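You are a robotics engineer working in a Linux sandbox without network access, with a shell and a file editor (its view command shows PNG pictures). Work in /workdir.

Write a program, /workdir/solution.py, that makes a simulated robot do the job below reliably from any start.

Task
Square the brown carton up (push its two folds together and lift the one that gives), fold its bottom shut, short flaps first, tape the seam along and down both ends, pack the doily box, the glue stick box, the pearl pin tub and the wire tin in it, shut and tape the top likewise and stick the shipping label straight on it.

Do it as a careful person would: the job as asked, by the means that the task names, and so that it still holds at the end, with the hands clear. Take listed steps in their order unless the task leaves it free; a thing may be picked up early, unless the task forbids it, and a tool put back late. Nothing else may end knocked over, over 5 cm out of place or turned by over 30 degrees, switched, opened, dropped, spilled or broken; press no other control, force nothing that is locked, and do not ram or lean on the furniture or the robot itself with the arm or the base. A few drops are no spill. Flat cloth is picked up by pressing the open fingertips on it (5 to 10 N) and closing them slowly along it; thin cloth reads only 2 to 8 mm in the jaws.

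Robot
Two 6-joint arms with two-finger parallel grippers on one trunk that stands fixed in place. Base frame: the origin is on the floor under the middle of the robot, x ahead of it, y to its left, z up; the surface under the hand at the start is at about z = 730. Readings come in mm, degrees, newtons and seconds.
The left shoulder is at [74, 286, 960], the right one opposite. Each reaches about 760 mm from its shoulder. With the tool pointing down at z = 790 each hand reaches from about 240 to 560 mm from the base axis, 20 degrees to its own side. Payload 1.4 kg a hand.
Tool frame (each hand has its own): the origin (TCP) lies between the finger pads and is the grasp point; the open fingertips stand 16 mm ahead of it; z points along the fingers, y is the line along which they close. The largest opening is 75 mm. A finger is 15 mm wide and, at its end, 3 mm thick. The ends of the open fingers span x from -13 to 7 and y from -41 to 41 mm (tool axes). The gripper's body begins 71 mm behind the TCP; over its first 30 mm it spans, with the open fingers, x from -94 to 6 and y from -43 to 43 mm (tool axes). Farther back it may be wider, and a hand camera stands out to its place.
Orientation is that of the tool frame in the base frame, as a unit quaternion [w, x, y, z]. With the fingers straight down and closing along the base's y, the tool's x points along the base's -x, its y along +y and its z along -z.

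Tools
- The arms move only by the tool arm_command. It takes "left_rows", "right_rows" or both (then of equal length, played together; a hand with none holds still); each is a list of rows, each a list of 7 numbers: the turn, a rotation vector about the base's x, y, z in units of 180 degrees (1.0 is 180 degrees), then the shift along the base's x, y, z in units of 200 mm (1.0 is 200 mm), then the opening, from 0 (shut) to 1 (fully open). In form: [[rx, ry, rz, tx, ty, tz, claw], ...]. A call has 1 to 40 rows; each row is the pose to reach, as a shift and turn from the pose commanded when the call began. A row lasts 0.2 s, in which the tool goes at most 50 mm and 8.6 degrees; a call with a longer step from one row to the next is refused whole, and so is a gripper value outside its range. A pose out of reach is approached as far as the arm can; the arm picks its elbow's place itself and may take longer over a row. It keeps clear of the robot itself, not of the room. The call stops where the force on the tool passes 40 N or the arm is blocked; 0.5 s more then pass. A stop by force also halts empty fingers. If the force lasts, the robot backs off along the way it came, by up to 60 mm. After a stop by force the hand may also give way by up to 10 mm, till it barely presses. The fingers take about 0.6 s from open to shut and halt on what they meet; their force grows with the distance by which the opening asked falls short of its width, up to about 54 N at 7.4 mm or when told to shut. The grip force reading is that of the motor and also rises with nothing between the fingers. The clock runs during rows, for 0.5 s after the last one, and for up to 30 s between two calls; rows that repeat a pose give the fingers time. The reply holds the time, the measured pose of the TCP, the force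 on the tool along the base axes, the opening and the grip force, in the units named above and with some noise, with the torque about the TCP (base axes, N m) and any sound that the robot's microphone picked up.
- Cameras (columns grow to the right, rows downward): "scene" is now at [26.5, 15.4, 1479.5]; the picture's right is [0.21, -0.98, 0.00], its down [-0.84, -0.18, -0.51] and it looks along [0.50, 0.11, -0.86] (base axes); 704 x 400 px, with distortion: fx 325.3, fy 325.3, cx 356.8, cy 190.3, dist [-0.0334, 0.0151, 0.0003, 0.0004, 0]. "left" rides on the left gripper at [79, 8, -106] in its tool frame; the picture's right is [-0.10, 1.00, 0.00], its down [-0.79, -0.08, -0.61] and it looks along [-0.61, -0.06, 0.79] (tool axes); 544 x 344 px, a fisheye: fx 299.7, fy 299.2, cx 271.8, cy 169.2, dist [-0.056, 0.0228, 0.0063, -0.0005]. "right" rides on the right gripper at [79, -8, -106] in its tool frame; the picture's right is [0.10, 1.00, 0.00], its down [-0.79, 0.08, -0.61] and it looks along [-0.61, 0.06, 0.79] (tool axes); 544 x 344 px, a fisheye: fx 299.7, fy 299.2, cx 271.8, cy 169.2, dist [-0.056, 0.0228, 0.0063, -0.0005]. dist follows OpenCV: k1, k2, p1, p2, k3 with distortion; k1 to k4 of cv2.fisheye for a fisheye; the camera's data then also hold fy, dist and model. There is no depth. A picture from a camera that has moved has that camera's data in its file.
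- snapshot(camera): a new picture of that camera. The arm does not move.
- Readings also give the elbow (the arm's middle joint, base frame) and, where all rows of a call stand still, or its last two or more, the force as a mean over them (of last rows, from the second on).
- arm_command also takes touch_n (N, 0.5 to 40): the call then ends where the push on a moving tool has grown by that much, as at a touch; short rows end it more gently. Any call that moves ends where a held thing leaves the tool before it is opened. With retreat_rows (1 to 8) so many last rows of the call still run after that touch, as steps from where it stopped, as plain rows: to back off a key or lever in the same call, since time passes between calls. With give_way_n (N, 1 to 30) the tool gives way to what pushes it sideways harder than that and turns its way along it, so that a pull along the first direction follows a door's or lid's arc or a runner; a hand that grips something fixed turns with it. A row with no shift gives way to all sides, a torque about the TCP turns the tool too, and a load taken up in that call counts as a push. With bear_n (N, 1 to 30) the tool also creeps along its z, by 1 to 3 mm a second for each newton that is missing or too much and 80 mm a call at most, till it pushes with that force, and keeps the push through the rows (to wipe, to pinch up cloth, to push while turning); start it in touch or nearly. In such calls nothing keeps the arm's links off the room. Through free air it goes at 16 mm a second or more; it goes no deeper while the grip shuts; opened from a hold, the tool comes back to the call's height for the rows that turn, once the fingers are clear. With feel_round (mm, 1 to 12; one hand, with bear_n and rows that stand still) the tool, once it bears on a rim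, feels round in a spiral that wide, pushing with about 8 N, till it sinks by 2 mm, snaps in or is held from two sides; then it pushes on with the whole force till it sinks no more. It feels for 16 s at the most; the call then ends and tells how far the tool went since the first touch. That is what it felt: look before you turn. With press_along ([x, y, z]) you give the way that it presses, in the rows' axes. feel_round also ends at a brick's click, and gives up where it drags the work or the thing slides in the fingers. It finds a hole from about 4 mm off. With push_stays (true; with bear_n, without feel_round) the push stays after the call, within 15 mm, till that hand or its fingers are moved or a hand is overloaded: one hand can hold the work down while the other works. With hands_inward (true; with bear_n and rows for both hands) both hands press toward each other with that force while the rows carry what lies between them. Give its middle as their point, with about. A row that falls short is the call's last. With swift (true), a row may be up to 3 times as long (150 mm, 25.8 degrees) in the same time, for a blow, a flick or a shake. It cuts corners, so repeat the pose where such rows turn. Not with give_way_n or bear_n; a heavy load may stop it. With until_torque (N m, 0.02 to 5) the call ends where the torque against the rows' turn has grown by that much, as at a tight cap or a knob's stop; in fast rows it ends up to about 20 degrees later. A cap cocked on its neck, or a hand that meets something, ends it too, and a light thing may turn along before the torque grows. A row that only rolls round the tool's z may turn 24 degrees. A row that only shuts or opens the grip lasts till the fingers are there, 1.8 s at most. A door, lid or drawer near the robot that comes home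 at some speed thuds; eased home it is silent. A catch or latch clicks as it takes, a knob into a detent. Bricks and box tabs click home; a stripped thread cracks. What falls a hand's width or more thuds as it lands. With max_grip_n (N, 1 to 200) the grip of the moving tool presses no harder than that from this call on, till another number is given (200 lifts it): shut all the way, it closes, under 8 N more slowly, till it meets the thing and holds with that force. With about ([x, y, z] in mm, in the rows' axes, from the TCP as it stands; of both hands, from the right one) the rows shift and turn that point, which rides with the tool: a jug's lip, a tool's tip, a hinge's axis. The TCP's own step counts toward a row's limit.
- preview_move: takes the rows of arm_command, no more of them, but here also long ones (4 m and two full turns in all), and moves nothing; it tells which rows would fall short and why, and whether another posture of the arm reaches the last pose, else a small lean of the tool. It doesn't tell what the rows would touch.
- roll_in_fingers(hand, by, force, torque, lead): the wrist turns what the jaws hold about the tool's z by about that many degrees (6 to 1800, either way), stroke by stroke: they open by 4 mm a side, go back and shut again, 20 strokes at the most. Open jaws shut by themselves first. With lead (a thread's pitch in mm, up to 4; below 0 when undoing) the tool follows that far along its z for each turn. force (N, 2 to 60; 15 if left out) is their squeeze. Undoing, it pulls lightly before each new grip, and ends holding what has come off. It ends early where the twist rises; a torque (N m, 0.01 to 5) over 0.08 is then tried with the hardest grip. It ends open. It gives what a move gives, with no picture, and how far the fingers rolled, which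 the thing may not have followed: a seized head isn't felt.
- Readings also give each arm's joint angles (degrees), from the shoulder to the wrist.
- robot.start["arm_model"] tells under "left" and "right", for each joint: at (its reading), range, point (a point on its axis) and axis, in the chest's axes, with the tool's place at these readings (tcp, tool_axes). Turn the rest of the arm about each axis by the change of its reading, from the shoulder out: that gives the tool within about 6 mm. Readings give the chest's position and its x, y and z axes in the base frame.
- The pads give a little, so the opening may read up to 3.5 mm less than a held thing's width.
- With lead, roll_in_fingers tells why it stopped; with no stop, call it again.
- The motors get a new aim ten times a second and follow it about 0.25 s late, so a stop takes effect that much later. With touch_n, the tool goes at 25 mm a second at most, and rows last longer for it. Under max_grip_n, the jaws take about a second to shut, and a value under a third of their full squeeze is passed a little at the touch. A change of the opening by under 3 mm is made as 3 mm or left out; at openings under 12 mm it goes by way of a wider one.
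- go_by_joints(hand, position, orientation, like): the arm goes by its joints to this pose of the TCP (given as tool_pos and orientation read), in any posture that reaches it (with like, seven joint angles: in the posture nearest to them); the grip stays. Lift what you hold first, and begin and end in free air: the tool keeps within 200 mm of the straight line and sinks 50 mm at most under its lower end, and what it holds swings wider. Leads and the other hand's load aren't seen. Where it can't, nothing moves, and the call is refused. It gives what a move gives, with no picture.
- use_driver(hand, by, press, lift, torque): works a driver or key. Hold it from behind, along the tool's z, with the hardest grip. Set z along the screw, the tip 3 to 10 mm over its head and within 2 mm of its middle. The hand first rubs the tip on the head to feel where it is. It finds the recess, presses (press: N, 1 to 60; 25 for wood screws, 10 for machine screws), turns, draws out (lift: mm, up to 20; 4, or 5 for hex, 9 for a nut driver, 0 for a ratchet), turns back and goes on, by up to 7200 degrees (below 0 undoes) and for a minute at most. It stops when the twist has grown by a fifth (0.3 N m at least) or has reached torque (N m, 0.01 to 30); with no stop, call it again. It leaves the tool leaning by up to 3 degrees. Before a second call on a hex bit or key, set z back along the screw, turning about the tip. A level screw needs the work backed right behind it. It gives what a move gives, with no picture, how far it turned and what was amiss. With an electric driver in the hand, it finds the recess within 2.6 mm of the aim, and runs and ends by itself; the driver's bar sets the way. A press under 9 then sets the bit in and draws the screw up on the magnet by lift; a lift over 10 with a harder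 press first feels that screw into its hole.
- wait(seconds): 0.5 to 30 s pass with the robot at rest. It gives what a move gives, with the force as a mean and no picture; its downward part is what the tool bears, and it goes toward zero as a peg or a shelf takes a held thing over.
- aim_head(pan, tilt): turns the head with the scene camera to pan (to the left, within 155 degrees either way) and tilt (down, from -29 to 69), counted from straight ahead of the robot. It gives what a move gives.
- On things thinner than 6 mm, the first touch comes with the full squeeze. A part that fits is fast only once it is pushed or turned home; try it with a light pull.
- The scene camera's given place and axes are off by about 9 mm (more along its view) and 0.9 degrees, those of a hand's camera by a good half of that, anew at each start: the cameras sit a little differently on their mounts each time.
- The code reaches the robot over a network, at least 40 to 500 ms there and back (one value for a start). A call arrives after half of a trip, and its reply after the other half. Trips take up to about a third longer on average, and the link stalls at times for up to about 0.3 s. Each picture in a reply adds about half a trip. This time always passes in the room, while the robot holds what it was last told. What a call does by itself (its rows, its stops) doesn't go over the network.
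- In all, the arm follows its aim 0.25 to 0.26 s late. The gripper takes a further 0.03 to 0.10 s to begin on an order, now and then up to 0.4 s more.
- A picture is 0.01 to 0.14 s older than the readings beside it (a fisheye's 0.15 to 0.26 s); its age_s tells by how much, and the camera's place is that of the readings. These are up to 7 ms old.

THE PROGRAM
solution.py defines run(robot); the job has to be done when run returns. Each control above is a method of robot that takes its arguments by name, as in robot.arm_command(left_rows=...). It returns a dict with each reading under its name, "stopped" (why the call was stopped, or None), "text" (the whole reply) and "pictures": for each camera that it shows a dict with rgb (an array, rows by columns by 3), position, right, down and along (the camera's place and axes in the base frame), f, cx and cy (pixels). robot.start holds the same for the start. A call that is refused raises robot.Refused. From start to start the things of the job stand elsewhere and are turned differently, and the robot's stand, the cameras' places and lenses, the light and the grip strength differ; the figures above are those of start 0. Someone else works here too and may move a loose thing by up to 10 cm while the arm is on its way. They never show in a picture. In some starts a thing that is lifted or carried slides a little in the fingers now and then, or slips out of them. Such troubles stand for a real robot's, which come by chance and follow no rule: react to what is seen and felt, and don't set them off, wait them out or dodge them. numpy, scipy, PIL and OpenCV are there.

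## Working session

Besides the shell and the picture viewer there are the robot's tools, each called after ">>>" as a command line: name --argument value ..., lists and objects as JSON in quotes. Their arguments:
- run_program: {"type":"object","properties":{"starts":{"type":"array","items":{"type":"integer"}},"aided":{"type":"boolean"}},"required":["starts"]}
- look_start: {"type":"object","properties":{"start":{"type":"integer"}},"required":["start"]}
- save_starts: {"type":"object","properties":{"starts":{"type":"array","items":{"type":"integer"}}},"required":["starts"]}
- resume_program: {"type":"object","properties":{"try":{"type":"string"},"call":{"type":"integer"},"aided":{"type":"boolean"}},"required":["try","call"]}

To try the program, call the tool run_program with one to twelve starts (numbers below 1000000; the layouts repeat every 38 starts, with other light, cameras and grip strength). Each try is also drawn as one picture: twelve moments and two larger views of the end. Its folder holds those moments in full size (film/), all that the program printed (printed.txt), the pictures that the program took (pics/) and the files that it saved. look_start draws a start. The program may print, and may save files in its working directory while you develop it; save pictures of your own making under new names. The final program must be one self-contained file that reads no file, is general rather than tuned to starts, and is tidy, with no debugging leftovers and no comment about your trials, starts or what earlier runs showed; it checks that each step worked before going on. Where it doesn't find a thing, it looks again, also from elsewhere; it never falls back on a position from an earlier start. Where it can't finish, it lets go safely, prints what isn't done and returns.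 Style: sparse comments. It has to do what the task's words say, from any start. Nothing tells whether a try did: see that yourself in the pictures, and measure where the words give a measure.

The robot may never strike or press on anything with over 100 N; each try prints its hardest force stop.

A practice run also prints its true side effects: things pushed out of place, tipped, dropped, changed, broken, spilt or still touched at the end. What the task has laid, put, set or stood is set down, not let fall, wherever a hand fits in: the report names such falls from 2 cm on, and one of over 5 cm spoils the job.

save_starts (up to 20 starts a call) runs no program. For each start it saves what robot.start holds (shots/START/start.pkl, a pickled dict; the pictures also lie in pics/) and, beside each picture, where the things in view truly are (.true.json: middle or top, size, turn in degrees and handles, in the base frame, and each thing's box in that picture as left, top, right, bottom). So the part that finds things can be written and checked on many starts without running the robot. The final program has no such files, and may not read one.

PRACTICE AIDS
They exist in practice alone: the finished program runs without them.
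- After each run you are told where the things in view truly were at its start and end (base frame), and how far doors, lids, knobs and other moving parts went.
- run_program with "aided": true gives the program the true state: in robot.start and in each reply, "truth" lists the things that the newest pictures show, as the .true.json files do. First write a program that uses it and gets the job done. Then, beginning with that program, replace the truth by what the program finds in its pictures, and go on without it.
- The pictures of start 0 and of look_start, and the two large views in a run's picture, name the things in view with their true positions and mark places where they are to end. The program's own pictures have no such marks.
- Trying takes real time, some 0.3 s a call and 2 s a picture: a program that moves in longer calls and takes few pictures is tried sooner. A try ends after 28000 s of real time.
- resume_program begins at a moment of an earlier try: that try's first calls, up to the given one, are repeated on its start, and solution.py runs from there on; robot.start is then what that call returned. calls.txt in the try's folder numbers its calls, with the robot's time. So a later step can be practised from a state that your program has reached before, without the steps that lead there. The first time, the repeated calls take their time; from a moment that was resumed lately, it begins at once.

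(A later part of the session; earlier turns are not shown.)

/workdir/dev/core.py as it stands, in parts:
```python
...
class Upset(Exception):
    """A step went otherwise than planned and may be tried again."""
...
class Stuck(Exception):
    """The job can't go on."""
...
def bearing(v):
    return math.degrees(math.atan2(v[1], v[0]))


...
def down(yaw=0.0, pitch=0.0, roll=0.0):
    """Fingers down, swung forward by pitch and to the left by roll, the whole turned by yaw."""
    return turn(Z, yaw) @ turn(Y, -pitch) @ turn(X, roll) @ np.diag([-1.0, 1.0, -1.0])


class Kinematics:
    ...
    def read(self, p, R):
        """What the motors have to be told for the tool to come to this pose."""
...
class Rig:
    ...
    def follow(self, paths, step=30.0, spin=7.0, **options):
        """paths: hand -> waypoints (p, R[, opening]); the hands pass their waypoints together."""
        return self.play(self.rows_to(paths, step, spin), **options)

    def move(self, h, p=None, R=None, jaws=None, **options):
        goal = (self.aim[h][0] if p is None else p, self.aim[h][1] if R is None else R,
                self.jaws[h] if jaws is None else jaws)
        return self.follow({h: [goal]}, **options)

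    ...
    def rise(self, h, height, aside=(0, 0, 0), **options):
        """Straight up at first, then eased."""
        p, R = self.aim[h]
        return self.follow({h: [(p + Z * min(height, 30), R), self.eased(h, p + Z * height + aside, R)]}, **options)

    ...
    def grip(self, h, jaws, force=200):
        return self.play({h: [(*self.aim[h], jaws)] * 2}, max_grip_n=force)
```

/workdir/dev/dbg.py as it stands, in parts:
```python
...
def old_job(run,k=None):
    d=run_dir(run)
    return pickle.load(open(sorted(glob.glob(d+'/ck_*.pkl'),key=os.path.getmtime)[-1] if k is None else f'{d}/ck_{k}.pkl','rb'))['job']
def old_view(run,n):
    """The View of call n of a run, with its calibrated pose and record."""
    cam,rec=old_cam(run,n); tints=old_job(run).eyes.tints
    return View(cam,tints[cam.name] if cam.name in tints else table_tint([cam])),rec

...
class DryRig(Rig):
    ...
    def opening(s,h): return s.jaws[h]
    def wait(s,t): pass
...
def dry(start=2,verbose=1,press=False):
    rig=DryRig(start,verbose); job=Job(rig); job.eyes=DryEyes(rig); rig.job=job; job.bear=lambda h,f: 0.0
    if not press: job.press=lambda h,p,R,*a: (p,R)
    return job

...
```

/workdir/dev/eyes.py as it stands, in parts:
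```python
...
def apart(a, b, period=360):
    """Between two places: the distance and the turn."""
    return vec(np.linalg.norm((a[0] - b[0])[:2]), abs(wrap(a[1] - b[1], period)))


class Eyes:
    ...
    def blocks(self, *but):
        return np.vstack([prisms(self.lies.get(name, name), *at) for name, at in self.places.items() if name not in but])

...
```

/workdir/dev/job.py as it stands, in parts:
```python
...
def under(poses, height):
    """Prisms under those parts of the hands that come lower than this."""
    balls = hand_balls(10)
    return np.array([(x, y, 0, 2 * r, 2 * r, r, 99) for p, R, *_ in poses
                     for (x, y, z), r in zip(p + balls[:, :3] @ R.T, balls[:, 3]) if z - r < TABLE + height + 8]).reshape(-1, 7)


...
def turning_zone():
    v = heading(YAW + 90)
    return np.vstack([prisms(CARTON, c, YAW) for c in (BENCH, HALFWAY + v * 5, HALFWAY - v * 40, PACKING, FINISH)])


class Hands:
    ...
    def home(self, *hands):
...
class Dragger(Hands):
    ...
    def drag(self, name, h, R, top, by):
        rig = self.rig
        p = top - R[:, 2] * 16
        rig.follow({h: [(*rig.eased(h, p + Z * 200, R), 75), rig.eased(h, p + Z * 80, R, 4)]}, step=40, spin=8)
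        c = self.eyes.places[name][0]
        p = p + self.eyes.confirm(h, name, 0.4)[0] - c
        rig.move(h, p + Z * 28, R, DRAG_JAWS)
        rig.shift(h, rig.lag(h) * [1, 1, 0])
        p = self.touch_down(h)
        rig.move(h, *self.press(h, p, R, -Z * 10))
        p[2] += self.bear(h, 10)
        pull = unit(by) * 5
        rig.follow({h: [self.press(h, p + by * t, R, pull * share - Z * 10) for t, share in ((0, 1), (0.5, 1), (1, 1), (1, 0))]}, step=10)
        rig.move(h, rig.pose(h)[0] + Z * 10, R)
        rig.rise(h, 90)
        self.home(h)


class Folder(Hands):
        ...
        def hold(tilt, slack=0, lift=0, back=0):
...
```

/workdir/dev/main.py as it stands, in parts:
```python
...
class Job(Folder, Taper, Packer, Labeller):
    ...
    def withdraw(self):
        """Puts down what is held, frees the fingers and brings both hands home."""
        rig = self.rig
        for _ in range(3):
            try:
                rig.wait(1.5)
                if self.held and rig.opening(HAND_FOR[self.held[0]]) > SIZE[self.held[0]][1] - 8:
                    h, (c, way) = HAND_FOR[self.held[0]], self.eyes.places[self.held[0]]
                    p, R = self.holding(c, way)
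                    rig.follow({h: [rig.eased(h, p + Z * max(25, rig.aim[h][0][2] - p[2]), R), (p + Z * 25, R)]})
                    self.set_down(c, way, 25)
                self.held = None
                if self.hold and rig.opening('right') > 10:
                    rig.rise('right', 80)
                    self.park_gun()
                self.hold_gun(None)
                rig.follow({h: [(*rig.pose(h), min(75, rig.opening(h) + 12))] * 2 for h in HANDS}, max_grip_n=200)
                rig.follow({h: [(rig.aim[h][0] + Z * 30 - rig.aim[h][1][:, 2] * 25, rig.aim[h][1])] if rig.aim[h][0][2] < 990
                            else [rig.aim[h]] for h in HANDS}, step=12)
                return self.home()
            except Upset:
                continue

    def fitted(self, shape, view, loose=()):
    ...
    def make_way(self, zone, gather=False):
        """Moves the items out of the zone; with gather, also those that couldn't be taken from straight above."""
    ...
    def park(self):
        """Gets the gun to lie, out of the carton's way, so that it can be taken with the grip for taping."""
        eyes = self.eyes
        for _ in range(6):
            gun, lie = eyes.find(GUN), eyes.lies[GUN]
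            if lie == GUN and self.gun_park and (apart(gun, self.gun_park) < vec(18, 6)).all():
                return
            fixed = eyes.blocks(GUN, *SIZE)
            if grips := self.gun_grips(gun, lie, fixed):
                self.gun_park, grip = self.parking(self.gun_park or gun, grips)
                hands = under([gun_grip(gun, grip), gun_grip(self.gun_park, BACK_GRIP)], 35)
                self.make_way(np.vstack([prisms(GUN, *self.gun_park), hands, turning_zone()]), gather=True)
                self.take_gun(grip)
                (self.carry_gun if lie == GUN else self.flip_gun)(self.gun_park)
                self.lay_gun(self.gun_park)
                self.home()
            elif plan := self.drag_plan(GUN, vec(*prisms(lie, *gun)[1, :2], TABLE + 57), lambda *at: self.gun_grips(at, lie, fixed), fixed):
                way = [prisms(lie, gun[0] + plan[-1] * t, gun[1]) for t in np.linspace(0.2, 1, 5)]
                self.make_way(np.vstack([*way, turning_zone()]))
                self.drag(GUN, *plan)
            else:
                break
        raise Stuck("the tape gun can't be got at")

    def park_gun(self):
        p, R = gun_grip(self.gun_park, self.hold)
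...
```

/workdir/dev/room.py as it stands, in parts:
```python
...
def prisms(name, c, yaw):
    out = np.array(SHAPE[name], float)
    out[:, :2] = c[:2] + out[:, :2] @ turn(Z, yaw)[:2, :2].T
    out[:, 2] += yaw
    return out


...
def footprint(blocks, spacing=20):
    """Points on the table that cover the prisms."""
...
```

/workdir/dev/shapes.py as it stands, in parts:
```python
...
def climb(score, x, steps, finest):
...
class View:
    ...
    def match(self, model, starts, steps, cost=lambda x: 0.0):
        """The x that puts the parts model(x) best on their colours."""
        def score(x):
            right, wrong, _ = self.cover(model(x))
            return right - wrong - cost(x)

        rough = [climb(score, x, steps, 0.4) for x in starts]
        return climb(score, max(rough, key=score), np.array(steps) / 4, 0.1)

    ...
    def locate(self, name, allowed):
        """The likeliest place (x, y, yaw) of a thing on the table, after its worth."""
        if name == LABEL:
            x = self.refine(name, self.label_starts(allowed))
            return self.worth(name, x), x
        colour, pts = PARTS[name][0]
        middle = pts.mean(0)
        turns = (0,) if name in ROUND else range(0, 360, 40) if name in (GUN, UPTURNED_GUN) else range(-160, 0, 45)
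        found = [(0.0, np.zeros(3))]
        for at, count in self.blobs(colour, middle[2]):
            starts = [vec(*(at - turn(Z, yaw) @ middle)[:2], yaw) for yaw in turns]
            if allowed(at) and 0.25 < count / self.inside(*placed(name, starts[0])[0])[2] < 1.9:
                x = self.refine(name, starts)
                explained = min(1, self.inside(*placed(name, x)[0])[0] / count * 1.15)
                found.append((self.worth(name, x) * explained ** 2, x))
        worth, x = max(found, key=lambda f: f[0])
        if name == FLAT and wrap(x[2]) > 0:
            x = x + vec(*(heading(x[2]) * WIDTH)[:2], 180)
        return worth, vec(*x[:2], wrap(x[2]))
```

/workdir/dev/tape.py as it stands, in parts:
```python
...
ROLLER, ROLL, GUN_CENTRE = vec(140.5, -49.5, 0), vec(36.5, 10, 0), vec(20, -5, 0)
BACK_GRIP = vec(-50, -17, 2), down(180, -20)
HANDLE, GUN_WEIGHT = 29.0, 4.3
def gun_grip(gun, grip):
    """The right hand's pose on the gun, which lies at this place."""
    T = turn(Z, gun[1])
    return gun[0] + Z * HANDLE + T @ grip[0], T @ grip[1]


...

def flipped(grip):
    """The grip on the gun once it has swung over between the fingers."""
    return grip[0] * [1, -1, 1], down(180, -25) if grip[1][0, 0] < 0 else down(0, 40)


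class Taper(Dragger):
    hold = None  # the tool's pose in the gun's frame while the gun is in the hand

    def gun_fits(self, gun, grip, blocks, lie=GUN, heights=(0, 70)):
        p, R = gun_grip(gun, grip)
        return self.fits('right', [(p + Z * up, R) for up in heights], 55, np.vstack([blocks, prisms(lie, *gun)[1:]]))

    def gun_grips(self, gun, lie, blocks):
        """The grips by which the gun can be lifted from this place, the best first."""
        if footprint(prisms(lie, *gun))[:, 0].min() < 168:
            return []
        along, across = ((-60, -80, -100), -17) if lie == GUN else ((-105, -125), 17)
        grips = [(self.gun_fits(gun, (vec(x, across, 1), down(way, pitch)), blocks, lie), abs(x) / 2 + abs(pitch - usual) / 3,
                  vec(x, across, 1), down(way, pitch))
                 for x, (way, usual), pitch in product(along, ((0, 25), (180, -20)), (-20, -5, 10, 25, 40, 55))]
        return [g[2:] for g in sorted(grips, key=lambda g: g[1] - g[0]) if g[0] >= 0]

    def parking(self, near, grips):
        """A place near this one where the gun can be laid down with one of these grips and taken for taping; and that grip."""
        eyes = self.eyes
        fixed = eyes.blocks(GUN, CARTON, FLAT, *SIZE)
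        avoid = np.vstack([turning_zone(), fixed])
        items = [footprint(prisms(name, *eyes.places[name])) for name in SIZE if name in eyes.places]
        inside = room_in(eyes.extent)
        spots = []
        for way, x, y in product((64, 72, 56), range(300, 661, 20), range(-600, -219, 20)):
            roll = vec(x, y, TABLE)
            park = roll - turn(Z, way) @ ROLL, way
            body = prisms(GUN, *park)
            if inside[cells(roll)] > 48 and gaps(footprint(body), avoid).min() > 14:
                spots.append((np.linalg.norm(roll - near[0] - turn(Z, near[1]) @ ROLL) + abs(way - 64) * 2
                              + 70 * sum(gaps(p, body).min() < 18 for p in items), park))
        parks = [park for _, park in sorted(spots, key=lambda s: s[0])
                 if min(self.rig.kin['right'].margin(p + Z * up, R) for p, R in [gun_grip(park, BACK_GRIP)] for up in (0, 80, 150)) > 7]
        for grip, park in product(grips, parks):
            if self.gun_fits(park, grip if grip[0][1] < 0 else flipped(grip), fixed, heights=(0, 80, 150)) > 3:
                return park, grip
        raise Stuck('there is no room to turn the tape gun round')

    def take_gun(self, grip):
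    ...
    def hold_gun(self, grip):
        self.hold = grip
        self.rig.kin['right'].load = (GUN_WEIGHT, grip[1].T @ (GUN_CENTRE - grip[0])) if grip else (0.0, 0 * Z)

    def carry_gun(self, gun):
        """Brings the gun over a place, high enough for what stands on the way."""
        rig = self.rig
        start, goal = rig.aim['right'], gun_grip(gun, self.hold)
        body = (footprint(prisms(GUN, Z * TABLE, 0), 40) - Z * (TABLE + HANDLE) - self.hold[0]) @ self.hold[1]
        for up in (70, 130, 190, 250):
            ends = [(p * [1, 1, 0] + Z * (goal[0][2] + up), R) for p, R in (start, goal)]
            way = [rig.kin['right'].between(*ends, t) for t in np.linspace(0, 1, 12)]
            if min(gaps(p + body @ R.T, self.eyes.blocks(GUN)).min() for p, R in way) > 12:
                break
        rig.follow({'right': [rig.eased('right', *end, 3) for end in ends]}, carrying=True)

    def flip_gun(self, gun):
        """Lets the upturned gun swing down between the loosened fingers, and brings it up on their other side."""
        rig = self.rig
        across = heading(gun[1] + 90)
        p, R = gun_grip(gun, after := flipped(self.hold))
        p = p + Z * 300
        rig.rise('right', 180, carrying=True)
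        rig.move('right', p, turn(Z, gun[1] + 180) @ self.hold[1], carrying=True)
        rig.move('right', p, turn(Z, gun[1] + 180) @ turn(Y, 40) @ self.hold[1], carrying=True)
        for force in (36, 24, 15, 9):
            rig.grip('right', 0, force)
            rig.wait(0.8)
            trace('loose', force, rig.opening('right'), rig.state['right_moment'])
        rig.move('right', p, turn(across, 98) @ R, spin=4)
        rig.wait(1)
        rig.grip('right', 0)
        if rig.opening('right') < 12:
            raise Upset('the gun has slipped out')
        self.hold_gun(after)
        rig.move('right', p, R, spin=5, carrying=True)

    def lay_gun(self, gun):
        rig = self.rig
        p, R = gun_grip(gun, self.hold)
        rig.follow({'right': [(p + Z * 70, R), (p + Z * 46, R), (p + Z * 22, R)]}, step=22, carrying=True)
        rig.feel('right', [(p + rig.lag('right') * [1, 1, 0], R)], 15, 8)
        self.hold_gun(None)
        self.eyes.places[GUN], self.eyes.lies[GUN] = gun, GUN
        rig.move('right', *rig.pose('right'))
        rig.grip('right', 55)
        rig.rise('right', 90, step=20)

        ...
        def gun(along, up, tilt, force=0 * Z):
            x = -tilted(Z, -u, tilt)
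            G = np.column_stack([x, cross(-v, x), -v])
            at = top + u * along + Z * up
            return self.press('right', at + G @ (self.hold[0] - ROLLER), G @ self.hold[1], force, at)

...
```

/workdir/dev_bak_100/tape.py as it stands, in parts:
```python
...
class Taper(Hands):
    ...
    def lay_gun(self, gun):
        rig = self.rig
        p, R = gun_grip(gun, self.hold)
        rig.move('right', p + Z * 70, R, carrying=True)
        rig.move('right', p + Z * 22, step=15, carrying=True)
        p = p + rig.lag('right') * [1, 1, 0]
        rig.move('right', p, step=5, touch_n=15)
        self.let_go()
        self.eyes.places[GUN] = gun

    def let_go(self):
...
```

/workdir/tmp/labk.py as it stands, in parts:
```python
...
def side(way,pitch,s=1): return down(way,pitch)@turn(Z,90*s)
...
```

```bash
cd /workdir/dev; python3 - <<'EOF'
def sub(f,a,b,n=1):
    s=open(f).read(); assert s.count(a)>=1,(f,a); assert n!=1 or s.count(a)==1,(f,a,s.count(a)); open(f,'w').write(s.replace(a,b))
s=open('tape.py').read()
a=s.index('def flipped(grip):'); b=s.index('class Taper(')
s=s[:a]+s[b:]
a=s.index('    def flip_gun(self'); b=s.index('    def lay_gun(self')
s=s[:a]+'''    def flip_gun(self, yaw):
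        """Lets the upturned gun swing down between the loosened fingers, and brings it up on their other side."""
        rig = self.rig
        out = bearing(FLIPPING - rig.kin['right'].base)
        rig.follow({'right': [(rig.aim['right'][0] + Z * 150, rig.aim['right'][1]), (FLIPPING, down(out, 25))]}, carrying=True)
        for force in (36, 24, 15, 9):
            rig.grip('right', 0, force)
            rig.wait(0.8)
        rig.move('right', FLIPPING, down(out, 73), spin=4)
        rig.wait(1)
        rig.grip('right', 0)
        if rig.opening('right') < 12:
            raise Upset('the gun has slipped out')
        self.hold_gun((self.hold[0] * [1, -1, 1], down(180, -25)))
        self.eyes.lies[GUN] = GUN
        swing = ((65, 0), (40, -10), (15, -55), (-5, -100), (-25, -140))
        rig.follow({'right': [(FLIPPING + Z * up, down(yaw + 180, pitch)) for pitch, up in swing]}, spin=5, carrying=True)

'''+s[b:]
open('tape.py','w').write(s)
sub('tape.py',"BACK_GRIP = vec(-50, -17, 2), down(180, -20)","TAPING_GRIP, FLIPPING_GRIP = (vec(-50, -17, 2), down(180, -20)), (vec(-105, 17, 1), down(0, 40))\nFLIPPING = vec(420, -430, 1020)")
sub('tape.py',"BACK_GRIP","TAPING_GRIP",0)
sub('main.py',"BACK_GRIP","TAPING_GRIP",0)
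sub('tape.py',"along, across = ((-60, -80, -100), -17) if lie == GUN else ((-105, -125), 17)","across = -17 if lie == GUN else 17")
sub('tape.py',"product(along, ((0, 25)","product((-60, -80, -100), ((0, 25)")
sub('tape.py','''            if self.gun_fits(park, grip if grip[0][1] < 0 else flipped(grip), fixed, heights=(0, 80, 150)) > 3:''','''            needed = [grip] if eyes.lies[GUN] == GUN else [grip, FLIPPING_GRIP]
            if min(self.gun_fits(park, g, fixed, eyes.lies[GUN], (0, 80, 150)) for g in needed) > 3:''')
sub('tape.py',"        self.eyes.places[GUN], self.eyes.lies[GUN] = gun, GUN\n","        self.eyes.places[GUN] = gun\n")
sub('tape.py',"footprint(prisms(GUN, Z * TABLE, 0), 40)","footprint(prisms(self.eyes.lies[GUN], Z * TABLE, 0), 40)")
s=open('main.py').read()
a=s.index('            if lie == GUN and self.gun_park'); b=s.index('            elif plan :=')
s=s[:a]+'''            fixed = eyes.blocks(GUN, *SIZE)
            if self.gun_park and (apart(gun, self.gun_park) < vec(18, 6)).all():
                if lie == GUN:
                    return
                self.take_gun(FLIPPING_GRIP)
                self.flip_gun(gun[1])
                self.lay_gun(self.gun_park)
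            elif grips := self.gun_grips(gun, lie, fixed):
                self.gun_park, grip = self.parking(self.gun_park or gun, grips)
                hands = under([gun_grip(gun, grip), gun_grip(self.gun_park, TAPING_GRIP)], 35)
                self.make_way(np.vstack([prisms(GUN, *self.gun_park), prisms(lie, *self.gun_park), hands, turning_zone()]), gather=True)
                self.take_gun(grip)
                self.carry_gun(self.gun_park)
                self.lay_gun(self.gun_park)
'''+s[b:]
s=s.replace('''            else:
                break
        raise Stuck("the tape gun can't be got at")''','''            else:
                break
            self.home()
        raise Stuck("the tape gun can't be got at")''')
open('main.py','w').write(s)
sub('job.py',"        rig.rise(h, 90)\n        self.home(h)\n","        rig.rise(h, 90)\n")
sub('shapes.py',"range(0, 360, 40) if name in","range(0, 360, 8) if name in")
sub('shapes.py',"rough = [climb(score, x, steps, 0.4) for x in starts]","rough = [climb(score, x, steps, 0.4) for x in sorted(starts, key=score)[-6:]]")
EOF
python3 - <<'EOF'
from dbg import *
job=dry(2,2); job.eyes.lies={GUN:UPTURNED_GUN}
for park in ((vec(453,-417,730),64),(vec(468,-476,730),56),(vec(530,-410,730),72)):
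    p,R=gun_grip(park,FLIPPING_GRIP); job.rig.aim['right']=p+Z*70,R; job.hold=FLIPPING_GRIP; job.rig.jaws['right']=20; job.rig.grip=lambda *a:0
    job.flip_gun(park[1]); job.lay_gun(park); print()
for run,n in (('103_5',244),('103_5',246),('103_5',248),('101_12',222)):
    v,rec=old_view(run,n); e=old_job(run).eyes
    print(run,n,[(nm,*v.locate(nm,e.on_table)) for nm in (GUN,UPTURNED_GUN)])
EOF
```

```text
   flip_gun:112 {'r': -8} gap 448 plate 148
   flip_gun:116 {'r': 33} gap 397 plate 117
   flip_gun:124 {'r': -45} gap 398 plate 120
   lay_gun:129 {'r': 23} gap 540 plate 169
   lay_gun:130 {'r': 31} gap 542 plate 171
   lay_gun:133 {'r': 35} gap 542 plate 171
   lay_gun:135 {'r': 21} gap 542 plate 171

   flip_gun:112 {'r': -11} gap 448 plate 135
   flip_gun:116 {'r': 33} gap 397 plate 117
   flip_gun:124 {'r': -99} gap -99 plate 123
   lay_gun:129 {'r': 19} gap 540 plate 158
   lay_gun:130 {'r': 27} gap 543 plate 161
   lay_gun:133 {'r': 31} gap 543 plate 161
   lay_gun:135 {'r': 17} gap 543 plate 161

   flip_gun:112 {'r': -99} gap -99 plate 177
   flip_gun:116 {'r': 33} gap 397 plate 117
   flip_gun:124 {'r': -30} gap 401 plate 123
   lay_gun:129 {'r': -99} gap -99 plate 195
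   lay_gun:130 {'r': -99} gap -99 plate 276
   lay_gun:133 {'r': -99} gap -99 plate 276
   lay_gun:135 {'r': -99} gap -99 plate 259

103_5 244 [('tape gun', np.float64(0.3573932925857085), array([ 578.9, -269.5,  178.8])), ('upturned tape gun', np.float64(0.5517454559320406), array([242.7, -13.1,  64. ]))]
103_5 246 [('tape gun', np.float64(0.3575316647621439), array([ 578.7, -270.3, -176.8])), ('upturned tape gun', np.float64(0.4741920340827751), array([242.8, -15.5,  63. ]))]
103_5 248 [('tape gun', np.float64(0.356821969073581), array([ 578.5, -268.8, -179. ])), ('upturned tape gun', np.float64(0.5829858964547256), array([244.2, -11.7,  64.4]))]
101_12 222 [('tape gun', np.float64(0.7604540476956162), array([ 761.7, -340.7,  162.5])), ('upturned tape gun', np.float64(0.1245099289876245), array([ 468.2, -215.3,  -40.8]))]
```

```bash
cd /workdir/dev; wc -l *.py; cat core.py room.py
```

```text
   452 core.py
   244 dbg.py
   200 eyes.py
    16 hm.py
   347 job.py
   287 main.py
     9 mask.py
    23 montage.py
    24 overlay.py
   244 pack.py
    76 room.py
    13 see.py
   211 shapes.py
    15 t_kin.py
     6 t_views.py
   199 tape.py
    31 truecam.py
   138 vision.py
    18 walls.py
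  2553 total
import math
import re
from contextlib import suppress
from functools import partial
from itertools import product
import numpy as np
import cv2
from scipy.spatial.transform import Rotation as Rot

TABLE = 730.0
X, Y, Z = np.eye(3)
HANDS = ('left', 'right')
STIFFNESS = np.array([270.0, 310, 270, 15.5, 12.2, 9.3])  # N m per radian
FLEX = np.array([0, 0.12, 0.05, 0.5, 0.75, 1.0])  # degrees per N m that the motors don't read
LEAST_BEND = 12.0  # of the elbow
WORKPLACE = np.array([380.0, -50, TABLE])


TRACE = []  # dev


def trace(*a):  # dev
    TRACE and TRACE[0](*a)  # dev


class Upset(Exception):
    """A step went otherwise than planned and may be tried again."""


class Short(Upset):
    """An arm didn't reach a pose."""


class Stuck(Exception):
    """The job can't go on."""


def vec(*a):
    return np.array(a, float)


def unit(v):
    return np.asarray(v, float) / np.linalg.norm(v)


def cross(a, b):
    return vec(a[1] * b[2] - a[2] * b[1], a[2] * b[0] - a[0] * b[2], a[0] * b[1] - a[1] * b[0])


def turn(axis, deg):
    return spin(unit(axis) * deg)


def rotvec(R):
    return Rot.from_matrix(R).as_rotvec()


def angle(R):
    return math.degrees(np.linalg.norm(rotvec(R)))


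def spin(degrees):
    return cv2.Rodrigues(np.radians(degrees))[0]


def heading(deg):
    return vec(math.cos(math.radians(deg)), math.sin(math.radians(deg)), 0)


def bearing(v):
    return math.degrees(math.atan2(v[1], v[0]))


def wrap(deg, period=360.0):
    return (deg + period / 2) % period - period / 2


def frame(z, y):
    """Tool axes with the fingers along z, closing as nearly as possible along y."""
    z = unit(z)
    y = unit(y - z * np.dot(y, z))
    return np.column_stack([cross(y, z), y, z])


def down(yaw=0.0, pitch=0.0, roll=0.0):
    """Fingers down, swung forward by pitch and to the left by roll, the whole turned by yaw."""
    return turn(Z, yaw) @ turn(Y, -pitch) @ turn(X, roll) @ np.diag([-1.0, 1.0, -1.0])


class Kinematics:
    """Closed-form joint angles of one arm, with the lengths taken from the robot's arm model."""

    def __init__(self, model, chest):
        pt = np.array(model['point']) + chest
        ax = np.array(model['axis'])
        tool = np.array(model['tool_axes'])
        self.sign = np.sign(ax[0][2])
        self.base = vec(pt[0][0], pt[0][1], pt[1][2])
        self.lead = np.linalg.norm((pt[1] - self.base)[:2])
        self.upper = np.linalg.norm(pt[3] - pt[1])
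        self.fore = np.linalg.norm(pt[4] - pt[3])
        wrist = pt[6] + ax[6] * np.dot(pt[5] - pt[6], ax[6])
        self.link = np.linalg.norm(wrist - pt[4])
        self.wrist = tool @ (wrist - np.array(model['tcp']) - chest)
        used = [0, 1, 3, 4, 5, 6]
        self.range = np.array(model['range'])[used]
        self.zero = np.zeros(6)
        self.zero = np.array(model['at'])[used] - self.solve(np.array(model['tcp']) + chest, tool.T)[0]
        self.stretched = self.zero[2] + LEAST_BEND
        self.range[2, 0] = self.stretched - 5
        self.error = np.zeros(12)  # joint offsets, then shift and turn of the arm's base
        self.load = 0.0, np.zeros(3)  # weight in the hand, and its place in the tool's frame

    def solve(self, p, R):
        """Joint angles and the places of shoulder, elbow, wrist pitch and wrist yaw; None if out of reach."""
        w = p + R @ self.wrist
        e = unit((w - self.base) * [1, 1, 0])
        n = cross(Z, e)
        z = R[:, 2]
        d = unit(z - n * np.dot(z, n))
        j4 = w - self.link * d
        s = self.base + self.lead * e
        r, h = np.dot(j4 - s, e), j4[2] - s[2]
        span = math.hypot(r, h)
        if not abs(self.upper - self.fore) + 1 < span < self.upper + self.fore:
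            return None, None
        up = math.atan2(h, r) + math.acos((self.upper ** 2 + span ** 2 - self.fore ** 2) / (2 * self.upper * span))
        elbow = s + self.upper * (math.cos(up) * e + math.sin(up) * Z)
        fore = math.atan2(j4[2] - elbow[2], np.dot(j4 - elbow, e))
        dip = math.atan2(d[2], np.dot(d, e))
        a5 = cross(d, n)
        q = np.degrees([self.sign * math.atan2(e[1], e[0]), -up, up - fore, fore - dip,
                        -self.sign * math.asin(np.dot(z, n)),
                        -self.sign * math.atan2(np.dot(a5, R[:, 1]), np.dot(a5, R[:, 0]))])
        return wrap(q + self.zero), np.array([s, elbow, j4, w])

    def forward(self, q):
        """Tool pose at these joint angles, with each joint's axis and a point on it."""
        q = q - self.zero
        e = heading(self.sign * q[0])
        n = cross(Z, e)
        s = self.base + self.lead * e
        elbow = s + self.upper * turn(n, q[1]) @ e
        j4 = elbow + self.fore * turn(n, q[1] + q[2]) @ e
        d = turn(n, q[1] + q[2] + q[3]) @ e
        w = j4 + self.link * d
        a5 = cross(d, n)
        z = turn(a5, -self.sign * q[4]) @ d
        x = turn(z, self.sign * q[5]) @ a5
        R = np.column_stack([x, cross(z, x), z])
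        axes = np.array([self.sign * Z, n, n, n, -self.sign * a5, self.sign * z])
        return w - R @ self.wrist, R, axes, np.array([self.base, s, elbow, j4, w, w])

    def levers(self, q, at):
        """Motion of a point on the tool for each joint's turn (mm per radian)."""
        _, _, axes, points = self.forward(q)
        return np.cross(axes, at - points)

    def torque(self, q, weight, at):
        p, R = self.forward(q)[:2]
        return self.levers(q, p + R @ at) @ Z * -weight / 1000

    def droop(self, q):
        return FLEX * (self.torque(q, 8.0, vec(-25, 0, -95)) + self.torque(q, *self.load))

    def true(self, p, R, error=None):
        """Where the tool is when the motors read this pose."""
        error = self.error if error is None else error
        q = self.solve(p, R)[0]
        if q is not None:
            p, R = self.forward(q + self.droop(q) + error[:6])[:2]
        T = spin(error[9:])
        return WORKPLACE + T @ (p - WORKPLACE) + error[6:9], T @ R

    def read(self, p, R):
        """What the motors have to be told for the tool to come to this pose."""
        T = spin(self.error[9:]).T
        p, R = WORKPLACE + T @ (p - WORKPLACE - self.error[6:9]), T @ R
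        q = self.solve(p, R)[0]
        if q is None:
            return p, R
        q = q - self.error[:6]
        return self.forward(q - self.droop(q) - np.degrees(self.torque(q, *self.load) / STIFFNESS))[:2]

    def within(self, p, R):
        """The place, drawn back if it lies a little beyond the stretched arm."""
        out = unit((p - self.base) * [1, 1, 0])
        for back in range(20):
            q = self.solve(*self.read(p - out * back, R))[0]
            if q is not None and q[2] > self.stretched:
                return p - out * back
        return p

    def command(self, p, R):
        """What to tell the motors for a pose; the tool is turned as far as the wrist's stops need it."""
        p, R = self.read(self.within(p, R), R)
        for _ in range(8):
            q = self.solve(p, R)[0]
            if q is None:
                raise Short('out of reach')
            allowed = np.r_[q[:3], np.clip(q[3:], self.range[3:, 0] + 1.5, self.range[3:, 1] - 1.5)]
            if np.abs(allowed - q).max() < 0.5:
                break
            R = self.forward(allowed)[1]
        return p, R

    def between(self, a, b, t):
        """A pose on the way from a to b; a wide turn takes the way of the joints, which keeps it off their stops."""
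        p, R = blend(a, b, t)
        if angle(b[1] @ a[1].T) > 90:
            first, last = self.solve(*a[:2])[0], self.solve(*b[:2])[0]
            if first is not None and last is not None:
                R = self.forward(first + (last - first) * t)[1]
        return p, R

    def pressing(self, p, R, force, at=None):
        """The pose to command so that the soft joints push with this force while the tool is at (p, R)."""
        q = self.solve(p, R)[0]
        if q is None:
            return p, R
        torque = self.levers(q, p if at is None else at) @ force / 1000
        return self.forward(q + np.degrees(torque / STIFFNESS) + FLEX * torque)[:2]

    def margin(self, p, R):
        """Degrees left to the nearest joint stop (negative: not reachable)."""
        q = self.solve(*self.read(p, R))[0]
        if q is None:
            return -99.0
        return float(np.minimum(q - self.range[:, 0], self.range[:, 1] - q).min())


class Camera:
    """A picture with its lens and its pose (columns of R: right, down, along)."""

    def __init__(self, pic, name=None):
        self.name = name
        self.rgb = np.asarray(pic['rgb'])
        self.p = np.array(pic['position'], float)
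        self.R = Rot.from_matrix(np.column_stack([pic['right'], pic['down'], pic['along']])).as_matrix()
        self.given = self.p, self.R
        self.K = np.array([[pic['f'], 0, pic['cx']], [0, pic.get('fy', pic['f']), pic['cy']], [0, 0, 1.0]])
        self.dist = np.array(pic.get('dist', np.zeros(5)), float)
        self.fisheye = pic.get('model') == 'fisheye'

    def project(self, pts):
        pts = np.asarray(pts, float)
        c = (pts.reshape(-1, 3) - self.p) @ self.R
        k = self.dist
        if self.fisheye:
            r = np.hypot(c[:, 0], c[:, 1]) + 1e-9
            t = np.minimum(np.arctan2(r, c[:, 2]), 1.5)
            xy = c[:, :2] * (t * np.polyval([k[3], k[2], k[1], k[0], 1], t * t) / r)[:, None]
        else:
            x, y = (c[:, :2] / np.maximum(c[:, 2:], 1.0)).T
            s = x * x + y * y
            g = 1 + k[0] * s + k[1] * s * s + k[4] * s ** 3
            xy = np.column_stack([x * g + 2 * k[2] * x * y + k[3] * (s + 2 * x * x),
                                  y * g + k[2] * (s + 2 * y * y) + 2 * k[3] * x * y])
        return (xy * self.K.diagonal()[:2] + self.K[:2, 2]).reshape(pts.shape[:-1] + (2,))

    def rays(self, px):
        px = np.asarray(px, float)
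        if self.fisheye:
            xy = (px.reshape(-1, 2) - self.K[:2, 2]) / self.K.diagonal()[:2]
            r = np.linalg.norm(xy, axis=1) + 1e-9
            t = r.copy()
            for _ in range(12):
                t = r / np.polyval([*self.dist[3::-1], 1], t * t)
            d = np.column_stack([xy * (np.sin(t) / r)[:, None], np.cos(t)])
        else:
            xy = cv2.undistortPoints(px.reshape(-1, 1, 2), self.K, self.dist).reshape(-1, 2)
            d = np.column_stack([xy, np.ones(len(xy))])
            d /= np.linalg.norm(d, axis=1)[:, None]
        return (d @ self.R.T).reshape(px.shape[:-1] + (3,))

    def on_plane(self, px, z):
        d = self.rays(px)
        return self.p + d * ((z - self.p[2]) / d[..., 2])[..., None]


def blend(a, b, t):
    return a[0] + (b[0] - a[0]) * t, Rot.from_rotvec(rotvec(b[1] @ a[1].T) * t).as_matrix() @ a[1]


def nearest(path, pose):
    """The pose on a path that is closest to the given one."""
    poses = [blend(a, b, t) for a, b in zip(path, path[1:]) for t in np.linspace(0, 1, 21)]
    return min(poses, key=lambda q: np.sum((q[0] - pose[0]) ** 2) + angle(q[1] @ pose[1].T) ** 2)


class Rig:
    """Both arms, driven by absolute poses (p, R) with the opening in mm."""

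    def __init__(self, robot):
        self.robot = robot
        self.state = robot.start
        self.heard = ''
        chest = np.array(robot.start['chest position'])
        self.kin = {h: Kinematics(robot.start['arm_model'][h], chest) for h in HANDS}
        self.order = {h: self.reading(h) for h in HANDS}
        self.aim = {h: self.pose(h) for h in HANDS}
        self.jaws = {h: 75.0 if self.opening(h) > 70 else self.opening(h) for h in HANDS}
        self.lens_error = {name: np.zeros(6) for name in ('scene', *HANDS)}
        self.mount = {}
        for h in HANDS:
            cam, (p, R) = Camera(robot.start['pictures'][h], h), self.reading(h)
            self.mount[h] = R.T @ (cam.p - p), R.T @ cam.R

    def reading(self, h):
        w, x, y, z = self.state[h + '_orientation']
        return np.array(self.state[h + '_tool_pos']), Rot.from_quat([x, y, z, w]).as_matrix()

    def pose(self, h):
        return self.kin[h].true(*self.reading(h))

    def opening(self, h):
        return self.state[h + '_opening']

    def force(self, h):
        return np.array(self.state.get(h + '_mean force', self.state[h + '_ft_force']))

    def snap(self, name):
        if name in HANDS:
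            self.wait(0.5)
        cam = Camera(self.robot.snapshot(camera=name)['pictures'][name], name)
        cam.p, cam.R = self.viewpoint(cam, self.lens_error[name])
        return cam

    def viewpoint(self, cam, lens_error, arm_error=None):
        """Where a picture was truly taken from."""
        p, R = cam.given
        if cam.name in HANDS:
            at, turned = self.mount[cam.name]
            p, R = self.kin[cam.name].true(p - R @ turned.T @ at, R @ turned.T, arm_error)
            p, R = p + R @ at, R @ turned
        return p + R @ lens_error[:3], R @ spin(lens_error[3:])

    def wait(self, seconds):
        self.state = self.robot.wait(seconds=seconds)

    def play(self, tracks, carrying=False, **options):
        """tracks: hand -> one (p, R, opening) a row. Returns whether it ended at a touch that was asked for."""
        count = len(next(iter(tracks.values())))
        first = stops = 0
        while first < count:
            rows, orders = {}, {}
            for h, track in tracks.items():
                p0, R0 = last = self.order[h]
                orders[h] = []
                for p, R, jaws in track[first:first + 40]:
                    goal = self.kin[h].command(p, R)
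                    size = max(np.linalg.norm(goal[0] - last[0]) / 49.5, angle(goal[1] @ last[1].T) / 8.5)
                    last = blend(last, goal, 1 / size) if size > 1 else goal
                    orders[h].append((*last, jaws))
                rows[h + '_rows'] = [[*map(float, rotvec(R @ R0.T) / math.pi), *map(float, (p - p0) / 200),
                                      float(np.clip(jaws / 75, 0, 1))] for p, R, jaws in orders[h]]
            self.state = self.robot.arm_command(**rows, **options)
            self.heard += str(self.state.get('heard', ''))
            why = self.state['stopped']
            row = re.search(r'row (\d+)', why or '')
            played = min(int(row[1]), 40) if row else 40
            for h, track in tracks.items():
                done = [(*self.aim[h], self.jaws[h])] + track[first:first + played]
                told = [self.order[h]] + orders[h][:played]
                self.aim[h], self.jaws[h], self.order[h] = done[-1][:2], done[-1][2], told[-1][:2]
                if any(key.startswith(h + ' hand out of reach') for key in self.state):
                    self.aim[h], self.order[h] = self.pose(h), self.reading(h)
                    why = why or 'out of reach'
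                elif why and 'now the measured one' in why and (h + ' hand' in why or len(tracks) == 1):
                    self.aim[h], self.order[h] = self.pose(h), self.reading(h)
                elif why:
                    self.aim[h], self.order[h] = nearest(done[-4:], self.pose(h)), nearest(told[-4:], self.reading(h))
            if not why:
                first += 40
            elif 'as much as was asked' in why:
                return True
            elif 'held thing left' in why and not carrying and stops < 6:
                rest = {h: track[min(first + played, count) - 1:] for h, track in tracks.items()}
                lead = self.rows_to({h: track[:1] for h, track in rest.items()}, 20.0, 6.0)
                tracks = {h: lead[h] + rest[h][1:] for h in rest}
                first, count, stops = 0, len(next(iter(tracks.values()))), stops + 1
            else:
                raise (Short if why == 'out of reach' else Upset)(why)
        return False

    def rows_to(self, paths, step, spin):
        tracks = {h: [] for h in paths}
        last = {h: (*self.aim[h], self.jaws[h]) for h in paths}
        for points in zip(*paths.values()):
            goal = {h: (np.array(w[0], float), w[1], w[2] if len(w) > 2 else last[h][2]) for h, w in zip(paths, points)}
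            n = 1
            for h in paths:
                halfway = self.kin[h].between(last[h], goal[h], 0.5)[1]
                turned = angle(halfway @ last[h][1].T) + angle(goal[h][1] @ halfway.T)
                n = max(n, math.ceil(max(np.linalg.norm(goal[h][0] - last[h][0]) / step, turned / spin) - 1e-6))
            for h in paths:
                tracks[h] += [(*self.kin[h].between(last[h], goal[h], k / n), last[h][2] + (goal[h][2] - last[h][2]) * k / n)
                              for k in range(1, n + 1)]
            last = goal
        return tracks

    def follow(self, paths, step=30.0, spin=7.0, **options):
        """paths: hand -> waypoints (p, R[, opening]); the hands pass their waypoints together."""
        return self.play(self.rows_to(paths, step, spin), **options)

    def move(self, h, p=None, R=None, jaws=None, **options):
        goal = (self.aim[h][0] if p is None else p, self.aim[h][1] if R is None else R,
                self.jaws[h] if jaws is None else jaws)
        return self.follow({h: [goal]}, **options)

    def feel(self, h, path, force, near, step=5.0):
        """Follows a path till the tool touches. Friction can feign a touch, so one not near the end has to repeat itself."""
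        for _ in range(4):
            was = self.pose(h)[0]
            touched = self.follow({h: path}, step=step, touch_n=force)
            at = self.pose(h)[0]
            if not touched or at[2] - path[-1][0][2] < near or np.linalg.norm(at - was) < 2.5:
                break
            path = path[-1:]
        return touched

    def eased(self, h, p, R, margin=14):
        """The pose, with the fingers swung away from the shoulder as far as the joints need it."""
        kin = self.kin[h]
        out = unit((p - kin.base) * [1, 1, 0])
        for back in range(0, 200, 15):
            at = p - out * back
            best = max((turn(cross(out, Z), deg) @ R for deg in range(0, 46, 5)), key=lambda R: min(kin.margin(at, R), margin))
            if kin.margin(at, best) > 2:
                return at, best
        return p, R

    def rise(self, h, height, aside=(0, 0, 0), **options):
        """Straight up at first, then eased."""
        p, R = self.aim[h]
        return self.follow({h: [(p + Z * min(height, 30), R), self.eased(h, p + Z * height + aside, R)]}, **options)

    def shift(self, h, by, **options):
        return self.move(h, self.aim[h][0] + by, **options)

    def lag(self, h):
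        """What to add to a goal so that the joints' friction leaves the tool on it."""
        return np.clip(self.aim[h][0] - self.pose(h)[0], -10, 10) * 0.7

    def settle(self, h, p, **options):
        """Makes up for what the joints' friction has left of the way to p."""
        miss = np.clip(p - self.pose(h)[0], -9, 9)
        if np.abs(miss).max() > 2:
            self.shift(h, miss * 0.9, **options)

    def grip(self, h, jaws, force=200):
        return self.play({h: [(*self.aim[h], jaws)] * 2}, max_grip_n=force)
from core import *

LENGTH, WIDTH, HEIGHT, FLAP, BOARD = 200.0, 140.0, 91.0, 70.5, 3.5
SHORT_HEIGHT, FLOOR = 84.0, 7.0
TALL, LOW = 161.5, 92.75  # the upper long hinges, with the lower flaps open and shut
DOILIES, GLUE, TUB, TIN = 'doily box', 'glue stick box', 'pearl pin tub', 'wire tin'
GUN, UPTURNED_GUN, LABEL, POSTER = 'tape gun', 'upturned tape gun', 'shipping label', 'poster'
FLAT, TUBE, CARTON = 'flat carton', 'lying carton', 'carton'
SIZE = {DOILIES: (105, 54, 32), GLUE: (108, 40, 22), TUB: (52, 52, 35), TIN: (51, 51, 26)}
ROUND = (TUB, TIN)
FALLEN = {GUN: (UPTURNED_GUN,)}  # the other ways in which a thing may lie

# Upright prisms in each thing's own frame: middle x and y, turn, length, width, corner radius, height.
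SHAPE = {name: [(0, 0, 0, l, w, w / 2 * (name in ROUND), h)] for name, (l, w, h) in SIZE.items()}
SHAPE[GUN] = [(-89, -17, 0, 128, 24, 0, 48), (36.5, 10, 0, 105, 105, 52, 58), (110, -33, -30, 96, 40, 10, 56)]
SHAPE[UPTURNED_GUN] = np.array(SHAPE[GUN]) * (1, -1, -1, 1, 1, 1, 1)
SHAPE[LABEL] = [(0, 26, 0, 120, 118, 0, 75), (0, 0, 0, 76, 114, 0, 76)]
SHAPE[FLAT] = [(70, 0, 0, 347, 232, 0, 10)]
SHAPE[TUBE] = [(10, 0, 0, 230, 232, 0, 147)]
SHAPE[CARTON] = [(0, 0, 0, 207, 147, 0, 165)]
SHAPE[POSTER] = [(25 + 40 * k, 0, 0, 50, 420, 0, 70 + 70 * k) for k in range(4)]


def axes(yaw):
    return heading(yaw), heading(yaw + 90)


def tilted(a, b, deg):
    return a * math.cos(math.radians(deg)) + b * math.sin(math.radians(deg))


def prisms(name, c, yaw):
    out = np.array(SHAPE[name], float)
    out[:, :2] = c[:2] + out[:, :2] @ turn(Z, yaw)[:2, :2].T
    out[:, 2] += yaw
    return out


def gaps(points, blocks):
    """Distance of each point from the nearest prism."""
    x, y = (points[..., None, :2] - blocks[:, :2]).T
    cos, sin = (f(np.radians(blocks[:, 2])) for f in (np.cos, np.sin))
    a = np.abs(x.T * cos + y.T * sin) - blocks[:, 3] / 2 + blocks[:, 5]
    b = np.abs(y.T * cos - x.T * sin) - blocks[:, 4] / 2 + blocks[:, 5]
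    aside = np.hypot(np.maximum(a, 0), np.maximum(b, 0)) + np.minimum(np.maximum(a, b), 0) - blocks[:, 5]
    return np.maximum(aside, points[..., 2:] - TABLE - blocks[:, 6]).min(-1)


def footprint(blocks, spacing=20):
    """Points on the table that cover the prisms."""
    out = []
    for x, y, yaw, length, width, radius, _ in blocks:
        a, b = np.meshgrid(*(np.linspace(-s / 2, s / 2, int(s / spacing) + 2) for s in (length, width)))
        u, v = axes(yaw)
        pts = vec(x, y, TABLE) + a.reshape(-1, 1) * u + b.reshape(-1, 1) * v
        out.append(pts[gaps(pts, np.array([[x, y, yaw, length, width, radius, 1]])) < 4])
    return np.vstack(out)


def hand_balls(jaws):
    """The hand as spheres (x, y, z, radius) in the tool's frame; the fingertips come first."""
    finger = ((5.5, 14.5, 1.5), (-6.5, 14.5, 1.5), (3, 0, 4), (-20, 0, 4), (0, -22, 7), (-38, -22, 7),
              (-4, -48, 11), (-45, -48, 11), (-84, -52, 11))
    balls = [(x, s * (jaws / 2 + r), z, r) for x, z, r in finger for s in (-1, 1)]
    balls += [(x, y, -71, 11) for x in (-84, -44, -4) for y in (-33, 0, 33)]
    balls += [(79, 0, -119, 17), (40, 0, -117, 8)] + [(-44, 0, z, 34) for z in (-120, -165, -210)]
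    return np.array(balls, float)


def clearance(p, R, jaws, blocks):
    """Room between the hand and the prisms, the robot's own stand and (but for the fingertips) the table."""
    balls = hand_balls(jaws)
    at = p + balls[:, :3] @ R.T
    room = np.minimum(gaps(at, blocks), np.maximum(at[:, 0] - 172, at[:, 2] - 872))
    room[8:] = np.minimum(room[8:], at[8:, 2] - TABLE)
    return float((room - balls[:, 3]).min())
```

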